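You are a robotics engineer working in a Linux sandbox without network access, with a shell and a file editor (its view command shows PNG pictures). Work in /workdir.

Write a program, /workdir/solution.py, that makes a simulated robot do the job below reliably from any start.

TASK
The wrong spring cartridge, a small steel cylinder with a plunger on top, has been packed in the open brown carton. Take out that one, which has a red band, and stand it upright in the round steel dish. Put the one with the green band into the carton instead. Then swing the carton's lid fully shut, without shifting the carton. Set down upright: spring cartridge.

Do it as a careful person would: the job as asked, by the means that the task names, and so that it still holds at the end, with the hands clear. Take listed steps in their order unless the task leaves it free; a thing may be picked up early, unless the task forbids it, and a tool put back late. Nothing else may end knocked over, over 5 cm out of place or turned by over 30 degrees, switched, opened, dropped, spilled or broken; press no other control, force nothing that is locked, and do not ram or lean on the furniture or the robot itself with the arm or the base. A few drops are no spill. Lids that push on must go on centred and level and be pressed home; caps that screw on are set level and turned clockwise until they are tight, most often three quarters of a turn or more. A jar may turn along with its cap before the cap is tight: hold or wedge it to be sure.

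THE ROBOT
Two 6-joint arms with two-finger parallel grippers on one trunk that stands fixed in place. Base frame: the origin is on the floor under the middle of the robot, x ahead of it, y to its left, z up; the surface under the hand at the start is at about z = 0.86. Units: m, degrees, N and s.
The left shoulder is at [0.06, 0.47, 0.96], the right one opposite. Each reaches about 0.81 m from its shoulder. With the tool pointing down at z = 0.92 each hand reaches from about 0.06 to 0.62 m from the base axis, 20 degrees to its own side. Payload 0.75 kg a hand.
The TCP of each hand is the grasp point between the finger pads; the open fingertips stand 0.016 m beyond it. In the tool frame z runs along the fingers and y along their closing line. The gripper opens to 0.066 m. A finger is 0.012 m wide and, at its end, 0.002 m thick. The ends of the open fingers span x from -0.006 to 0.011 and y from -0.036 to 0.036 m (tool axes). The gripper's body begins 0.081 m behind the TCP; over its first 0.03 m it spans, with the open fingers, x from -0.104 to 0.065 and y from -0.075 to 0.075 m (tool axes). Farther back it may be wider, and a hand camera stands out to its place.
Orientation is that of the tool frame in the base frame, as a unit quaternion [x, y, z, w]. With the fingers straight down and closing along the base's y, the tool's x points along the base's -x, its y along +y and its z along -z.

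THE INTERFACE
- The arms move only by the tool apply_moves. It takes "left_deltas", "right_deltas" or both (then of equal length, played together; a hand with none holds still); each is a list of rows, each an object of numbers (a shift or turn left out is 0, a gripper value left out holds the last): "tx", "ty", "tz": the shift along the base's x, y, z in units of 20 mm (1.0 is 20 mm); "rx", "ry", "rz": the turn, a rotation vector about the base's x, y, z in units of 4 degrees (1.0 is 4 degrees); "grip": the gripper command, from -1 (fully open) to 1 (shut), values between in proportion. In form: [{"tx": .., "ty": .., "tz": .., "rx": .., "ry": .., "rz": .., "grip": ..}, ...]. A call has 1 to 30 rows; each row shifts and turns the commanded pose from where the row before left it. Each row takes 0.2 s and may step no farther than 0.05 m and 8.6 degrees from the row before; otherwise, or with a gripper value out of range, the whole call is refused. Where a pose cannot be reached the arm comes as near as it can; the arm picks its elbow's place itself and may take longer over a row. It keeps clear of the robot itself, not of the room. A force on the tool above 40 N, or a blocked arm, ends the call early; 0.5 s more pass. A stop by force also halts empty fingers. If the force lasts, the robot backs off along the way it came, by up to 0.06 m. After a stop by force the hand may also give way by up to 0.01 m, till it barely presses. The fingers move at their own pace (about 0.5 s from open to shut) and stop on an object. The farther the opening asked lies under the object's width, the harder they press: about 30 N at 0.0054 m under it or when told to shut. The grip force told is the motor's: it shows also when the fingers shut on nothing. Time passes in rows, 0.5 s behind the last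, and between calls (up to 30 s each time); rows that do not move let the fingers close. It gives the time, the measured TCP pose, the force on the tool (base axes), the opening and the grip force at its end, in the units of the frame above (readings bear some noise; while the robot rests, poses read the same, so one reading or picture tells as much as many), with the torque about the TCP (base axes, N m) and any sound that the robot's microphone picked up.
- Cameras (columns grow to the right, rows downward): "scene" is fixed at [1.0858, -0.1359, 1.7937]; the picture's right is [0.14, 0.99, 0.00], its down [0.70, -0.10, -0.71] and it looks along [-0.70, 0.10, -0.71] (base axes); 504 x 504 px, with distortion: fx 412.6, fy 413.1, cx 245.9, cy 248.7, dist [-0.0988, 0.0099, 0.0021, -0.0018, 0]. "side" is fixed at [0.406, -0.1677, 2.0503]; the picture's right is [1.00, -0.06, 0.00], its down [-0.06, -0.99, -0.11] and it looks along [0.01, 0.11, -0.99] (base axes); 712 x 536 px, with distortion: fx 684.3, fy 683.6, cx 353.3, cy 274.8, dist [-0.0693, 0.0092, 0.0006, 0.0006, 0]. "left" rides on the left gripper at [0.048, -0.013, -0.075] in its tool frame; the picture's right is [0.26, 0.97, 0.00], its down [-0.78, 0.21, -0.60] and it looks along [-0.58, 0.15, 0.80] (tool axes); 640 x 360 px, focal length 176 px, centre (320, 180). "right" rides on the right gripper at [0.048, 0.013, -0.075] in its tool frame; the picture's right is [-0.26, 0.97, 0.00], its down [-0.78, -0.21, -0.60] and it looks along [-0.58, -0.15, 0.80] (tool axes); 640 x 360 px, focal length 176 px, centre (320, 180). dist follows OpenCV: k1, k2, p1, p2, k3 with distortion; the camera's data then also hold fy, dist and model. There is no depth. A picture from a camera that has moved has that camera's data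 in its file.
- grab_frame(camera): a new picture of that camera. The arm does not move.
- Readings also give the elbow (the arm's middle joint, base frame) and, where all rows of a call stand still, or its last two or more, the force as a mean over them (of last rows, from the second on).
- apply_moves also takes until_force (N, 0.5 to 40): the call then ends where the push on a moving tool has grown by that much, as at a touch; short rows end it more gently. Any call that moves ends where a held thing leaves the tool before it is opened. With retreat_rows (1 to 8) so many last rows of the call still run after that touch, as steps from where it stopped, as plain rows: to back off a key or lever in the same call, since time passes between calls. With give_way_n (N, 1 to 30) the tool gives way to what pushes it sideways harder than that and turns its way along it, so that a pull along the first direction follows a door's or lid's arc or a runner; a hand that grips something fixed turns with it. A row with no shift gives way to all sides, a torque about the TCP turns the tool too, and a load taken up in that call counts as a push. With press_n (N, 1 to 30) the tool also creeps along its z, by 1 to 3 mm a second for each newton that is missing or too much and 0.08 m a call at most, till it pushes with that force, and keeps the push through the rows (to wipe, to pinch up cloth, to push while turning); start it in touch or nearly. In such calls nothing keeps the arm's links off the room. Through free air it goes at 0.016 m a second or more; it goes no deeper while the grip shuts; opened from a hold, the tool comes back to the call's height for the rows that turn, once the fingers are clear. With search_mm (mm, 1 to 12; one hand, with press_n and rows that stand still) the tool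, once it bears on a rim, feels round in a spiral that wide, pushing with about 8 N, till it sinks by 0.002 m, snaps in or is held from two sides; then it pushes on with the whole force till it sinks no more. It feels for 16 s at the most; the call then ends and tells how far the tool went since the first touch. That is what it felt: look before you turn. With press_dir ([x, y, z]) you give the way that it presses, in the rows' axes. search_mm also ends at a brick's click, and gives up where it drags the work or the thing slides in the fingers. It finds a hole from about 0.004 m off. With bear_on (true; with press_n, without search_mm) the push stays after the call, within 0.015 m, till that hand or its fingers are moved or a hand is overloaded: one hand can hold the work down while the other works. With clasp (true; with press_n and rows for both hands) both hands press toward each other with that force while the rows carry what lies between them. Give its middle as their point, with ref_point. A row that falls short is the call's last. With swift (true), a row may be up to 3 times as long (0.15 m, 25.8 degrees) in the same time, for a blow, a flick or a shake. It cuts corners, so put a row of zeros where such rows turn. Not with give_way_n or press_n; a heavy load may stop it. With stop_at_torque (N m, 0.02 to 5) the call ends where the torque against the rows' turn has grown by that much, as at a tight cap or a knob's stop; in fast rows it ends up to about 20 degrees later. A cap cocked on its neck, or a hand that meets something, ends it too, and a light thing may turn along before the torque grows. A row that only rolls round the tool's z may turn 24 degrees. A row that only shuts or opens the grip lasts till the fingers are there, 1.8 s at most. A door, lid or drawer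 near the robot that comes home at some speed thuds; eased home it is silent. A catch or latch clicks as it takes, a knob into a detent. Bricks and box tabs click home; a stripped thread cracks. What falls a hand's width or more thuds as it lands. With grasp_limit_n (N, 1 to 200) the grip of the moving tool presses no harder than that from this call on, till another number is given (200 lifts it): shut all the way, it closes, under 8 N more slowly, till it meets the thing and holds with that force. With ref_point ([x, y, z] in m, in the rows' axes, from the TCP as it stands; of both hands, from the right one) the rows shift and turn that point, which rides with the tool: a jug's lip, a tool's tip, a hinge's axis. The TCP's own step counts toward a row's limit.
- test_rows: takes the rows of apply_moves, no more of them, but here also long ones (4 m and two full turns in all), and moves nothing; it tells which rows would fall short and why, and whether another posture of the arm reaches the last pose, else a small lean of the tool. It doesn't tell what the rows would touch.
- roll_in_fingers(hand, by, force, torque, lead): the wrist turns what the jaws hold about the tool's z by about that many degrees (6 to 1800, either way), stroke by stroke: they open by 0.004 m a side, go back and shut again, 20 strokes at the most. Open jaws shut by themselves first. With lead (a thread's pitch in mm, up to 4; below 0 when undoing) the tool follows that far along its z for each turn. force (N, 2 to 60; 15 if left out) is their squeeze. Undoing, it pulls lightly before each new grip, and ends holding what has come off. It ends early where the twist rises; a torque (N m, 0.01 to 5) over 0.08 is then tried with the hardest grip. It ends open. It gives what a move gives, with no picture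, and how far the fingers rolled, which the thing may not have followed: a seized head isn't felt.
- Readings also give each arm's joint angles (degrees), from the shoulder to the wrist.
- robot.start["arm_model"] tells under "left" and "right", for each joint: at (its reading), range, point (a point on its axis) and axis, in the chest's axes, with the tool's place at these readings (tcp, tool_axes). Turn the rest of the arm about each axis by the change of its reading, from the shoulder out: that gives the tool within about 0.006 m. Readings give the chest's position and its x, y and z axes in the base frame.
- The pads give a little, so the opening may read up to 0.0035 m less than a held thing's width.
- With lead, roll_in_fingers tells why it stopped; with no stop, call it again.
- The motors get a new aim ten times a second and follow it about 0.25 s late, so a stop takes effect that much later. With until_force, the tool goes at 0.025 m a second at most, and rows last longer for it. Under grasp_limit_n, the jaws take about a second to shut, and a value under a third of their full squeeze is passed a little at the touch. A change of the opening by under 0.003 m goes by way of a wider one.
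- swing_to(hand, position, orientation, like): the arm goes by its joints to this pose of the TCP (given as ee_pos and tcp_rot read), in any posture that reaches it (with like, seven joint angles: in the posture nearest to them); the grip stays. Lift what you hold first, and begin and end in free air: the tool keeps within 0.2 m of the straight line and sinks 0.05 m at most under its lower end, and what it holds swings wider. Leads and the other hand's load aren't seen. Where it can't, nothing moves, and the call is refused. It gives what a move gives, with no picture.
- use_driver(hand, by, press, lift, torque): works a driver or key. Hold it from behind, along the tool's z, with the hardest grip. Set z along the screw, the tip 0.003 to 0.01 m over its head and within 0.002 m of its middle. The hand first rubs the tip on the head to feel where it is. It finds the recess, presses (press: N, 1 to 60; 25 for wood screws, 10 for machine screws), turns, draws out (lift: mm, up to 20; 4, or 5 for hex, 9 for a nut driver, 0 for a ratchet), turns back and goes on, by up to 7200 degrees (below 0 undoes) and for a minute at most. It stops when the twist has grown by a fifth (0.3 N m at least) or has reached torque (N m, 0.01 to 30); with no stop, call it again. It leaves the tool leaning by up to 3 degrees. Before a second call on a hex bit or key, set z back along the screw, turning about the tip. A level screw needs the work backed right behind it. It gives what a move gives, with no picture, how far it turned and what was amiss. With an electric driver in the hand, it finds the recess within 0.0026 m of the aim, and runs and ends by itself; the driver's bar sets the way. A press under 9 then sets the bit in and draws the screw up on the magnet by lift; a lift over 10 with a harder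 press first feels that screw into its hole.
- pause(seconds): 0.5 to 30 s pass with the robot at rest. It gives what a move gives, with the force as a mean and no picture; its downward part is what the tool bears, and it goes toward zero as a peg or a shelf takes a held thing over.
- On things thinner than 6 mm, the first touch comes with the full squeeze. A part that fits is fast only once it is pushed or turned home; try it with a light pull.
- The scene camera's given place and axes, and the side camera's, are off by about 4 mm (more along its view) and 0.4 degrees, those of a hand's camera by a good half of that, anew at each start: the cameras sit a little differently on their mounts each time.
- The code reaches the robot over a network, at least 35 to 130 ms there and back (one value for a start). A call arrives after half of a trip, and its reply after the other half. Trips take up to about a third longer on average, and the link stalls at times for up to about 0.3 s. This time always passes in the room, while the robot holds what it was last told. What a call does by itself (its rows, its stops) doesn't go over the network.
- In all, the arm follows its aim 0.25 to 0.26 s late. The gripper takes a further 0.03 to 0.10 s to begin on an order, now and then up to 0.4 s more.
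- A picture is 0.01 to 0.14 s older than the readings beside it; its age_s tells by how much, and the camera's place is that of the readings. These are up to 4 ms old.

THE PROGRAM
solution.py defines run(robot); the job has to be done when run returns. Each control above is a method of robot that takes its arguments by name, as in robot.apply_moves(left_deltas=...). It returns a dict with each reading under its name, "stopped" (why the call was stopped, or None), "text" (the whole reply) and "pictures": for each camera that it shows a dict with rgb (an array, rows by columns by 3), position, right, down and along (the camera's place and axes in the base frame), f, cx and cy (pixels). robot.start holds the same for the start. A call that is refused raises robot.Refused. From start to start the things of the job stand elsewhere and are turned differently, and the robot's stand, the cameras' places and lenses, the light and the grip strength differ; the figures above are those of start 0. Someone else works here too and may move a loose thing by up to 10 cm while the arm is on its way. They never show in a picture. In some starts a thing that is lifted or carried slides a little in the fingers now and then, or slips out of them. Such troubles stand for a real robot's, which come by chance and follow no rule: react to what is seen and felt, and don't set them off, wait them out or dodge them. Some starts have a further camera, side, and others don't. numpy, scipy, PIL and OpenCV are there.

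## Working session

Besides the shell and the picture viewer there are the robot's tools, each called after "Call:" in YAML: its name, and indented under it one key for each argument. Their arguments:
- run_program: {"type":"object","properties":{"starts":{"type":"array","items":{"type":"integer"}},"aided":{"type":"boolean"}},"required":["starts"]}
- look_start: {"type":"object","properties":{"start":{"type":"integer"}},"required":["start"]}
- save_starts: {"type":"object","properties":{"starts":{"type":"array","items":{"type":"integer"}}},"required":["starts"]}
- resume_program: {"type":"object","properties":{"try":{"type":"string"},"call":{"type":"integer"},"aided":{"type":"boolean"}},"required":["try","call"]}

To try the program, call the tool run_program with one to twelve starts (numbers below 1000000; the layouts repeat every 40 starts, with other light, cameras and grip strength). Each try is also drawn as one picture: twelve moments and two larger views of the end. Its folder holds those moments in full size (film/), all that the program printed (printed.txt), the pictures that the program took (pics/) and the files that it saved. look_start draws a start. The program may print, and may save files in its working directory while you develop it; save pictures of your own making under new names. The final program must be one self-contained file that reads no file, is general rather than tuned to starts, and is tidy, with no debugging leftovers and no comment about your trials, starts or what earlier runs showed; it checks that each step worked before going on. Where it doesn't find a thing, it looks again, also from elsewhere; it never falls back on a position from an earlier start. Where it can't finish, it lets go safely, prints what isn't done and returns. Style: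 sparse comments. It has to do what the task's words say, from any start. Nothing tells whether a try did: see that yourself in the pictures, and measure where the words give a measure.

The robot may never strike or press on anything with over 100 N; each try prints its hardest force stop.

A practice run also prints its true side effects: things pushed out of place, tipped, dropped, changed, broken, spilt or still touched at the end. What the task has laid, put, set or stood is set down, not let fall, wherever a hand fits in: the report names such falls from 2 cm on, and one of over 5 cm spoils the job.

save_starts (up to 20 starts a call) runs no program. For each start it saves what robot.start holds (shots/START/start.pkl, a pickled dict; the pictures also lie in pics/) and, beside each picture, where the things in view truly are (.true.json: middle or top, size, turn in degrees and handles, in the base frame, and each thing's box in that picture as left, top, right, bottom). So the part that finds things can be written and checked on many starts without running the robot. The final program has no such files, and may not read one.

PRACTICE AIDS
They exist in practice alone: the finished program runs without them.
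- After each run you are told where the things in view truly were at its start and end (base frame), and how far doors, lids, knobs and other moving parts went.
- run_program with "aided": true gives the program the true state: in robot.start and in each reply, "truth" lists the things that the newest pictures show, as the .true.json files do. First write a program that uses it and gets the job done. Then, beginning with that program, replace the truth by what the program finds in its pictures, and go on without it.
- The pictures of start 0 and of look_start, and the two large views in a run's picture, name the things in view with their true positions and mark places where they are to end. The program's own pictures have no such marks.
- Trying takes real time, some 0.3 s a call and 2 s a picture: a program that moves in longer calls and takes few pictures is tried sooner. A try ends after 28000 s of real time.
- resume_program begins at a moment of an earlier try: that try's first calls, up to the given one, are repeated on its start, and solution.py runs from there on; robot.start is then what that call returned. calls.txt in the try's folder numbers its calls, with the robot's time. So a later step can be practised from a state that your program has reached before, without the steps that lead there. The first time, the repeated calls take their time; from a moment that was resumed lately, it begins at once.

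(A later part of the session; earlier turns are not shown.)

```bash
cd /workdir && cat src/e_job.py
```

```text
class Job:
    """The robot with what it knows of the carton, the dish and the cartridges."""

    def __init__(self, robot):
        self.robot = robot
        self.right, self.left = Arm(robot, 'right'), Arm(robot, 'left')
        self.cameras = [name for name in ('scene', 'side') if name in robot.start['pictures']]
        self.carton, self.dish = np.array([FAR, FAR, 0, 110]), np.array([FAR, FAR])
        # Among the shunned poses are those of grasps and placings that went wrong.
        self.views, self.bare, self.parts, self.shunned = [], [], {}, []
        # The arm at work, the cartridge being dealt with, and those lifted but not yet set down.
        self.arm, self.colour, self.lifted, self.last_aim = self.right, None, set(), None

    def bystanders(self):
        return [part.middle for colour, part in self.parts.items() if colour != self.colour]

    def vessel_at(self, point, margin=0.0):
        if np.linalg.norm(point[:2] - self.dish) < DISH_RADIUS:
            return 'dish'
        return 'carton' if (np.abs(carton_frame(point, self.carton)[:2]) - (HX, HY) < margin).all() else None

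    def resting_at(self, point, height=STANDING):
        point = np.r_[point[:2], TABLE]
        return point + (height + {'carton': CARD, 'dish': DISH_FLOOR, None: 0}[self.vessel_at(point)]) * UP

    # Moving

    def thread(self, arm, path):
        """Go from pose to pose, the more exactly the less room there is."""
        rooms = rate(arm, path, self, enough=2 * ROOM) if len(path) else []
        done, height = 0, arm.pose[2] + 0.001
        for i, room in enumerate(rooms):
            if i == len(path) - 1 or rooms[max(i - 1, 0):i + 2].min() < 1.5 * ROOM:
                if i > done:
                    arm.follow(path[done:i + 1])
                arm.reach(path[i], np.clip(0.35 * room, 0.003, 0.008))
                off = arm.position - path[i, :3]
                if max(np.hypot(*off[:2]), off[2]) > 0.008 and path[-1, 2] < height:
                    raise Setback('the hand is held up')
                done = i + 1

    def travel(self, arm, goal):
        """Rise clear of everything and go to the goal, the other arm being at home."""
        if arm is not self.arm:
            self.rest()
            self.arm = arm
        self.thread(arm, way_out(arm, arm.pose, self)[1:])
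        path = route(arm, goal, self)[1:]
        stretch, left = (np.linalg.norm(path[:, :2] - point[:2], axis=1) for point in (SHOULDER[arm.hand], goal))
        path[:, 2] += SAG * stretch ** 2 * np.minimum(left / 0.15, 1)
        arm.follow(path)
        arm.settle()
        if goal is not arm.home:
            arm.reach(goal, 0.006, 3)

    def rest(self):
        if not np.allclose(self.arm.pose, self.arm.home):
            self.travel(self.arm, self.arm.home)
        return True

    def viewpoint(self, arm, spot, slant=42, swerve=0, farther=0.0):
        """Rating and pose for a slanted look at the spot, which shows a band and avoids the glare from level steel."""
        anchor = SIGHT + farther * UP

        def cost(rows):
            rays = tool_axes(rows[:, 3:]) @ (anchor - CAMERA)
            eyes = carton_frame(spot - rays, self.carton)
            feet = [carton_frame(spot - depth * UP, self.carton) for depth in (0.012, 0.025, 0.04)]
            return (0.012 * sum(hidden_by_carton(foot, eyes, self.carton[3]) for foot in feet)
                    + 1.5e-4 * np.abs(np.degrees(np.arccos(-unit(rays)[:, 2])) - slant)
                    + np.abs(rows[:, 3:] - (bearing(arm.hand, spot) + swerve, 20, 0)) @ (3e-5, 2e-5, 1e-4))

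        return roomiest(arm, self, trials(arm, [spot], LEANS, TILTS), anchor, cost)

    # Looking

    def fixed_views(self):
        return [View(self.robot.grab_frame(camera=name)['pictures'][name]) for name in self.cameras]

    def overviews(self):
        """Sets of pictures of the bench: the last survey's, then new ones with the hand elsewhere each time."""
        yield self.views
        arm = self.right if self.arm.load is None else self.arm
        for x, y in ((0.3, -0.5), (0.42, -0.3), (0.3, -0.1), (0.5, -0.1)):
            rating, pose = self.viewpoint(arm, np.array([x, y, TABLE]), 10, farther=0.17)
            if rating > 0:
                self.travel(arm, pose)
                yield self.fixed_views()
                yield [arm.look()]

    def survey(self):
        """Find the carton, the dish and the bare places afresh, as anything may have been moved."""
        if self.arm.load is None:
            self.rest()
        self.views = self.fixed_views()
        carton_fit = dish_fit = 0.4
        for views in self.overviews():
            if carton_fit < 0.6:
                carton_fit, self.carton = max((carton_fit, self.carton), find_carton(views), key=first)
            if dish_fit < 0.6:
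                dish_fit, self.dish = max((dish_fit, self.dish), find_dish(views), key=first)
            if min(carton_fit, dish_fit) >= 0.6:
                break
        if min(carton_fit, dish_fit) == 0.4:
            raise Failed("the carton or the dish can't be found")
        if self.arm.load is None:
            self.bare = bare_spots(self.views, self)

    def sight_vessel(self, arm, view, point, wide):
        """Correct the hand's pose and the vessel's place by the edges of the vessel at this point. False if unseen."""
        vessel = self.vessel_at(point, 0.06 * wide)
        spread = np.array(WIDE if wide else NARROW)
        if vessel == 'carton':
            edges, place = carton_edges(view, self.carton), self.carton
        elif vessel == 'dish':
            points, directions = dish_edges(90)
            edges, place = (points + np.r_[self.dish, TABLE], directions), self.dish
            spread[3:] *= (0.3, 0.3, 0.01)
        else:
            return False
        if self.vessel_at(point) is None:
            # From beside it, the carton shows too little to tell more than its own place.
            spread[2:] *= 0.01
        shift, twist, fit = fit_hand(view, edges, spread)
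        if fit < 0.5 or np.linalg.norm(shift) > 0.028 or Rotation.from_matrix(twist @ arm.twist).magnitude() > 0.24:
            return False
        arm.correct(view, shift, twist)
        place[:2] -= shift[:2]
        return True

    def sight_part(self, view, middle, axes, within, least):
        """The cartridge that rests near this place, or None. Its colour is None where the band doesn't show."""
        middle, axis, fit, redness = fit_cartridge(view, middle, axes, within)
        if fit < least or not view.sees(middle[None])[0]:
            return None
        upright = axis[2] > 0.7
        # From afar the floor tells its distance best, from close by its size does.
        ray = middle - view.position
        doubt = (0.15 * np.linalg.norm(ray) * ray[2]) ** 2
        too_low = self.resting_at(middle, STANDING if upright else LYING)[2] - middle[2]
        return SimpleNamespace(middle=middle + ray * too_low / ray[2] * doubt / (doubt + 0.003 ** 2), fit=fit,
                               upright=upright, axis=UP if upright else unit(unit(axis * (1, 1, 0)) - 0.09 * UP),
                               colour='red' if redness > 0.06 else 'green' if redness < -0.06 else None)

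    def guesses(self):
        """Where the cartridge was, what looks like one from afar, and once over the bench, place after place."""
        corners = self.carton[:2] + grid((-0.08, 0.08), (-0.045, 0.045)) @ turn('z', self.carton[2])[:2, :2].T
        sweep = map(self.resting_at, [*corners, *grid((0.27, 0.43), np.arange(self.carton[1] + 0.03, -0.6, -0.15))])
        if self.colour in self.parts:
            yield self.parts[self.colour].middle
        elif self.colour == 'red':
            yield self.resting_at(self.carton)
        for views in self.overviews():
            yield from likely_spots(views, self)
            yield from map(self.resting_at, (self.dish, self.carton))
            yield from sweep

    def inspect(self, guess, swerve, farther):
        """What may be cartridges round this place, going by a look from nearby, the likeliest first."""
        for arm in (self.right, self.left):
            rating, pose = self.viewpoint(arm, guess, swerve=swerve, farther=farther)
            if rating > 0:
                break
        else:
            return []
        self.travel(arm, pose)
        view = arm.look()
        self.sight_vessel(arm, view, guess, True)
        spots = [guess] + likely_spots([view], self, guess)
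        if np.linalg.norm(guess[:2] - self.dish) < 0.1:
            spots += list(ring_points(0.035, 0, 7)[0][:, :2] + self.dish)
        found = []
        for spot in spots:
            part = self.sight_part(view, self.resting_at(spot), RESTING, 0.02, 0.29)
            if part is not None and part.colour == self.colour and part.fit > 0.5:
                return [part]
            found += [part] * (part is not None)
        found = [part for part in found if not any(
            rival.fit > part.fit and np.linalg.norm(rival.middle - part.middle) < 0.015 for rival in found)]
        return sorted(found, key=lambda part: 0.3 * np.linalg.norm(part.middle - guess) - part.fit
                      - 0.08 * (part.colour == self.colour))

    def locate(self, colour):
        """Inspect the likely places in turn, and anything doubtful from other sides, till the cartridge is seen."""
        self.colour, tried = colour, []
        for guess in self.guesses():
            visits = sum(np.linalg.norm(guess - place) < 0.03 for place in tried)
            tried.append(guess)
            for swerve, farther in ((0, 0), (-70, -0.06), (70, -0.06), (120, -0.03))[visits:] if visits < 3 else []:
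                seen = self.inspect(guess, swerve, farther)
                self.parts.update({part.colour: part for part in seen[::-1] if part.colour and part.fit > 0.4})
                # A fit without a band right beside the other cartridge is that one, mistaken for lying.
                seen = [part for part in seen if part.colour in (colour, None) and all(
                    np.linalg.norm(part.middle - other) > (0.02 if part.colour else 0.045)
                    for other in self.bystanders())]
                if not seen:
                    break
                if seen[0].fit > (0.4 if seen[0].colour else 0.5):
                    self.parts[colour] = seen[0]
                    return seen[0]
                guess = seen[0].middle
        raise Failed(f"the {colour} cartridge can't be found")

    # Picking and placing

    def targets(self, aim):
        """Where the cartridge's middle may go, and a cost of trial poses there."""
        place, height = aim
        if place == 'bench':
            return np.array(self.bare) + height * UP, lambda rows: 0.03 * np.abs(farthest_shoulder(rows[:, :3]) - 0.5)
        centre = self.resting_at(self.carton if place == 'carton' else self.dish, height)
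        spots = centre + grid((-0.02, 0, 0.02), (-0.02, 0, 0.02), [0])

        def cost(rows):
            off = np.linalg.norm(rows[:, :3] - centre, axis=1)
            return 0.2 * off + np.maximum(off - 0.025, 0)
        return spots, cost

    def drop_pose(self, arm, aim):
        spots, place_cost = self.targets(aim)
        held = stance(arm.load.axis)
        lean = held - 95 * np.sign(held) if aim[1] == LYING else held

        def cost(rows):
            total = place_cost(rows) + SLANT_COST * np.abs(rows[:, 4] - lean)
            if aim[1] == LYING:
                regrasp = np.c_[rows[:, :4], np.full(len(rows), -46 * np.sign(held)), rows[:, 5]]
                total += 0.5 * np.minimum(ROOM - rate(arm, anchored(regrasp, arm.load.middle), self), 0.04)
            return total

        rows = trials(arm, spots, np.clip(lean + np.array([-8, 0, 8]), -50, 50))
        play = 0.005 * (aim[0] != 'bench')
        return roomiest(arm, self, rows, arm.load.middle, cost, (play, play, 0, 5, 2, 0))

    def shortfall(self, arm, aim, hold):
        """How much room will be lacking at the aim, as a function of the stance in which the cartridge is held."""
        if aim == LAY:
            return lambda stances: 0
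        spots, cost = self.targets(aim)
        rows = trials(arm, spots)
        rooms = rate(arm, anchored(rows, PINCH) + (0, 0, hold, 0, 0, 0), self) - cost(rows)
        lack = ROOM - rooms.reshape(-1, len(LEANS)).max(0)
        return lambda stances: (lack + SLANT_COST * np.abs(stances[:, None] - LEANS)).min(1)

    def grasp_pose(self, arm, part, hold, shortfall, any_way, opening):
        """Rating and pose for a grasp. With any_way, the fingers may shut aslant or lengthwise to get into a corner."""
        tilts = np.arange(-48, 49, 12) if any_way and part.upright else (-24, *TILTS, 24)
        skew_costs = (0, 0.004, 0.013, 0.02, 0.016) if any_way else (0, 0.004, 0.013, 0.1, 0.2)

        def cost(rows):
            axes = tool_axes(rows[:, 3:])
            held = part.axis @ axes
            skew = np.degrees(np.arcsin(np.abs(held[:, 1])))
            spot = part.middle + (hold + 0.004 * held[:, 1:2] ** 2) * part.axis
            off = np.abs(np.einsum('ij,ijk->ik', rows[:, :3] - spot, axes))
            sideways = np.maximum(off[:, 1] - 0.007 * (1 - held[:, 1] ** 2), 0)
            return (shortfall(stance(held)) + np.interp(skew, (0, 14, 26, 55, 90), skew_costs)
                    + off @ (3, 0.6, 3) + 2 * sideways + np.abs(rows[:, 4:]) @ (4e-5, 6e-5))

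        rows = trials(arm, [part.middle + hold * UP], LEANS, tilts)
        anchor = PINCH - 0.004 * UP * (not part.upright)
        return roomiest(arm, self, rows, anchor, cost, (0.002, 0.002, 0, 5, 2, 3), opening)

    def choose(self, part, vessel):
        """The arm, its grasp planner, its opening and the directest aim that leave room enough, or None."""
        detours = [STAND] if part.upright else [STAND, LAY]
        aims = [(vessel, STANDING)] + detours * bool(self.bare)
        ways = [(aim, False) for aim in aims] + [(aims[-1], True)]
        options = []
        for (aim, any_way), hold in itertools.product(ways, HOLDS[:1 + part.upright]):
            opening = AGAPE if any_way and not part.upright else OPEN
            doubt = 0.004 * (hold > 0) + 0.002 * any_way + 0.035 * (aim == detours[-1] == self.last_aim)
            for arm in (self.right, self.left):
                plan = partial(self.grasp_pose, arm, part, hold, self.shortfall(arm, aim, hold), any_way, opening)
                options.append((plan()[0] - doubt, arm, plan, opening, aim))
                if options[-1][0] > 0.007:
                    break
            if max(options, key=first)[0] > -0.002:
                break
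        rating, *choice = max(options, key=first)
        return choice if rating > -0.05 else None

    def lower(self, arm, plan, sight, lowest):
        """Bring the hand down toward the planned pose in stages, shifting its way by what each look shows.

        sight gives a landmark and the point of the tool frame that is to keep to it. Returns the pose as shifted.
        """
        self.travel(arm, way_out(arm, plan(), self)[-1])
        target = sight(arm.look(), TOP)
        path = way_out(arm, plan(), self)
        self.shunned.append(path[0].copy())
        self.travel(arm, path[-1])
        level, axes, change = len(path), tool_axes(path[0, 3:]), np.zeros(3)
        for stop in (6, 3, lowest, lowest, lowest):
            self.thread(arm, path[stop:max(level, stop + 1)][::-1])
            seen = sight(arm.look(), stop)
            last, change = change, (seen[0] - target[0]) - axes @ (seen[1] - target[1])
            # What gives way as the hand follows it is being pushed.
            if level == 0 and change @ last > max(0.5 * last @ last, 0.003 ** 2):
                break
            level, target = stop, seen
            path[:, :3] += change
            if np.linalg.norm(change) > 0.015 + max(rate(arm, path[:level + 1], self).min(), 0):
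                raise Setback('things are not where they were seen')
            if stop == lowest and (lowest or np.linalg.norm(arm.position - path[0, :3]) < 0.0025):
                break
            if stop == lowest:
                arm.reach(path[0], 0.002)
        return path[0]

    def pick(self, part, arm, plan, opening, aim):
        within = 0.03

        def sight(view, level):
            nonlocal within
            self.sight_vessel(arm, view, part.middle, level == TOP)
            seen = self.sight_part(view, part.middle, [part.axis], within, 0.32)
            if seen is None and level <= 3:
                raise Setback('the cartridge is out of sight')
            if seen is not None and seen.colour not in (self.colour, None):
                self.parts[seen.colour] = seen
                raise Setback('this is the other cartridge')
            if seen is not None:
                # Where it seems to float or to be sunk, the hand is lower or higher than was thought.
                part.middle, part.axis = self.resting_at(seen.middle, STANDING if seen.upright else LYING), seen.axis
                arm.shift, within = arm.shift + part.middle - seen.middle, 0.014
            return part.middle, PINCH

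        # Over a lying cartridge the fingers are lined up a little higher, so that they don't drag on the floor.
        hover = np.array([0, 0, 0 if part.upright else 0.006, 0, 0, 0])
        arm.grip(opening)
        pose = self.lower(arm, lambda: plan()[1] + hover, sight, 0)
        if not part.upright:
            arm.sink(pose[2] - hover[2])
        # Squeezed hard lengthwise, the plunger would be pressed in and its head would bite into the pad.
        arm.grip(0, 10 if opening == AGAPE else 200)
        if not 0.009 < arm.gap < opening - 0.015:
            arm.grip(opening)
            raise Setback('the fingers missed the cartridge')
        arm.load = SimpleNamespace(middle=(part.middle - arm.position) @ arm.axes * (1, 0, 1),
                                   axis=unit(part.axis @ arm.axes * (1, 0, 1)), aim=aim)
        self.last_aim = None
        self.lifted.add(self.colour)
        self.shunned.pop()

    def sight_load(self, arm, view):
        """Update how the cartridge sits in the fingers, in which it may have slid, even till they hold its head."""
        load = arm.load
        if arm.gap < 0.017:
            load.middle = PINCH - 0.004 * UP - HEAD * load.axis
            return
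        best = 0.4
        for slide in (0, 0.008, 0.016):
            guess = arm.position + arm.axes @ load.middle - slide * UP
            middle, axis, fit, _ = fit_cartridge(view, guess, [arm.axes @ load.axis], 0.006, 0.003)
            middle, axis = (middle - arm.position) @ arm.axes, axis @ arm.axes
            if fit > best and middle[2] - SHAPE[1][2] * abs(axis[2]) < TIP[2] + 0.003:
                best, seen = fit + 0.03, (middle, unit(axis * (1, 0, 1)))
            if best > 0.6:
                break
        if best > 0.4:
            load.middle, load.axis = seen

    def put(self, aim):
        """Set the held cartridge down at the aim or, where there is no room for that, wherever there is."""
        arm, options = self.arm, []
        for aim in [aim] + [STAND, LAY] * bool(self.bare) + [LAY_INSIDE]:
            options.append((self.drop_pose(arm, aim)[0] - 0.012 * (aim == LAY_INSIDE), aim))
            if options[-1][0] > -0.003:
                break
        rating, aim = max(options, key=first)
        if rating < -0.05:
            raise Failed('there is no place to set the cartridge down')
        place = aim[0]

        def sight(view, level):
            landmark = self.targets(aim)[0].mean(0)
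            if place != 'bench':
                seen = any(self.sight_vessel(arm, view, landmark, wide) for wide in sorted({level == TOP, level > 1}))
                # From higher up, a hand that leans far doesn't have the dish in view.
                if not seen and 1 < level <= (TOP if place == 'carton' else 3):
                    raise Setback(f'the {place} is not where it was')
            self.sight_load(arm, view)
            return self.targets(aim)[0].mean(0), arm.load.middle

        try:
            pose = self.lower(arm, lambda: self.drop_pose(arm, aim)[1], sight, 1)
            arm.reach(pose + (0, 0, 0.01, 0, 0, 0), 0.006, 1)
            if not arm.touch_down(pose[2]):
                raise Setback('the cartridge found no floor')
        finally:
            self.parts[self.colour].middle = self.resting_at(arm.position)
        self.last_aim, self.shunned = aim, []
        self.lifted.discard(self.colour)
        self.release(arm)

    def clings(self, arm, axis):
        """Whether a cartridge with about this axis (tool frame) hangs by its head on one of the open fingers."""
        view, axis = arm.look(), arm.axes @ axis
        for side in (-1, 1):
            pad = arm.position + arm.axes @ (PINCH + (0, side * (arm.gap / 2 - SHAPE[3][0]), -0.006))
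            middle, seen, fit, _ = fit_cartridge(view, pad - HEAD * axis, [axis], 0.008, 0.003)
            if fit > 0.4 and np.linalg.norm(middle + HEAD * seen - pad) < 0.008:
                return True
        return False

    def release(self, arm):
        """Open. A plunger's head whose rim has bitten into a pad would go with it, so it is rocked loose."""
        load, gap, arm.load = arm.load, arm.gap, None
        arm.grip(max(OPEN, gap + 0.018))
        if gap > 0.017:
            return
        low, high = np.r_[arm.position - 0.002 * UP, arm.pose[3:]], way_out(arm, arm.pose, self)[:2][-1]
        for angle in (12 * (gap < 0.0126), 12, 16, 20):
            if angle:
                arm.rock(angle)
            arm.reach(high)
            if not self.clings(arm, load.axis):
                return
            arm.reach(low, 0.002)
        raise Failed('the cartridge sticks to a finger')

    def deliver(self, colour, vessel):
        """Bring the cartridge nearer to standing in the vessel. True once it is seen there, and was set down."""
        self.survey()
        if self.arm.load is None:
            if 'green' not in self.parts:
                self.locate('green')
            part = self.locate(colour)
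            there = part.upright and self.vessel_at(part.middle) == vessel
            choice = None if there and colour not in self.lifted else self.choose(part, vessel)
            if choice is None and not there:
                raise Failed(f"no hand can get at the {colour} cartridge")
            if choice is None:
                return True
            self.pick(part, *choice)
        self.put(self.arm.load.aim)
        return False

    def let_go(self):
        if self.arm.load is not None:
            self.put(STAND if self.bare else ('dish', STANDING))
        return True

    # The lid

    def on_lid(self, x, along, angle):
        return lid_point(x, along, angle, CARD) @ turn('z', self.carton[2]).T + (*self.carton[:2], TABLE)

    def swing_lid(self):
        """Push the lid over from behind with the left fingertips, till it is nearly shut."""
        arm = self.left
        arm.grip(0)
        angles = np.linspace(self.carton[3] + 15, 14, 24)
        # A lid that lies far back is lifted near its edge, with the hand square to it.
        along, yaw, lean = (np.interp(angles, (14, 70, 111, 125, 145), values) for values in
                            ((0.1, 0.135, 0.135, 0.135, 0.15), (63, 63, 63, 63, 92), (46, 46, 46, 60, 55)))
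        path = anchored(np.c_[self.on_lid(-0.06, along, angles), self.carton[2] - yaw, lean, 0 * lean], TIP)
        outward = unit(self.on_lid(0, LID, self.carton[3]) - self.on_lid(0, 0, self.carton[3]))
        self.travel(arm, path[0] + np.r_[0.063 * outward, 0, 0, 0])
        self.thread(arm, path[:1])
        arm.follow(path, step=0.008)
        self.carton[3] = 4
        arm.follow([path[-1] + (0, 0.03, 0.08, 0, 0, 0)])

    def press_lid(self):
        """Press the lid's front edge home with the right fingertips. True if it was felt to stop."""
        arm = self.right
        arm.grip(0)
        rows = trials(arm, [self.on_lid(-0.02, LID - 0.015, 0) + 0.04 * UP])
        pose = roomiest(arm, self, rows, TIP, lambda rows: 2e-4 * np.abs(rows[:, 4]))[1]
        self.travel(arm, pose)
        home = arm.touch_down(pose[2] - 0.038, 3, 0.0004)
        arm.reach(pose, 0.01)
        return home

    def sight_lid(self):
        """Take the lid's angle from afar if it stands open, else from a look at the carton's front."""
        arm = self.right
        pose = roomiest(arm, self, trials(arm, [self.on_lid(-0.03, LID, 0)]), SIGHT - 0.04 * UP,
                        lambda rows: np.abs(rows[:, 3:5] - (75, 40)) @ (1e-4, 4e-4))[1]
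        self.travel(arm, pose)
        fit, self.carton[3] = open_lid(self.fixed_views()[:1], self.carton)
        if fit < 0.58:
            view = arm.look()
            fits = {lid: fit_hand(view, carton_edges(view, (*self.carton[:3], lid)), WIDE)[2] for lid in (0, 3, 7, 12)}
            self.carton[3] = max(fits, key=fits.get)
            if not self.sight_vessel(arm, view, self.resting_at(self.carton), True):
                raise Setback('the carton looks otherwise than it should')

    def shut_lid(self):
        """Bring the lid nearer to shut. True once it is felt and seen to be."""
        if self.carton[3] > 15:
            self.survey()
            self.swing_lid()
            self.sight_lid()
        if self.carton[3] > 15:
            return False
        home = self.press_lid()
        self.sight_lid()
        return home and self.carton[3] == 0


def persist(step, tries):
    """Repeat a step till it reports that it is done. False if it can't be."""
    for _ in range(tries):
        try:
            if step():
                return True
        except Setback as setback:
            print(f'Trying again: {setback}.')
        except Failed as failure:
            print(f'Giving up: {failure}.')
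            break
    return False


def run(robot):
    job = Job(robot)
    red = persist(partial(job.deliver, 'red', 'dish'), 30)
    green = red and persist(partial(job.deliver, 'green', 'carton'), 30)
    if green:
        # The red one may have been moved meanwhile.
        red = persist(partial(job.deliver, 'red', 'dish'), 8)
    empty = persist(job.let_go, 3)
    lid = green and empty and persist(job.shut_lid, 4)
    clear = persist(job.rest, 3)
    checks = {'red cartridge upright in the dish': red, 'green cartridge upright in the carton': green,
              'lid shut': lid, 'hands clear': empty and clear}
    undone = [name for name, done in checks.items() if not done]
    print(f"Not done: {'; '.join(undone)}." if undone else 'Done.')
```

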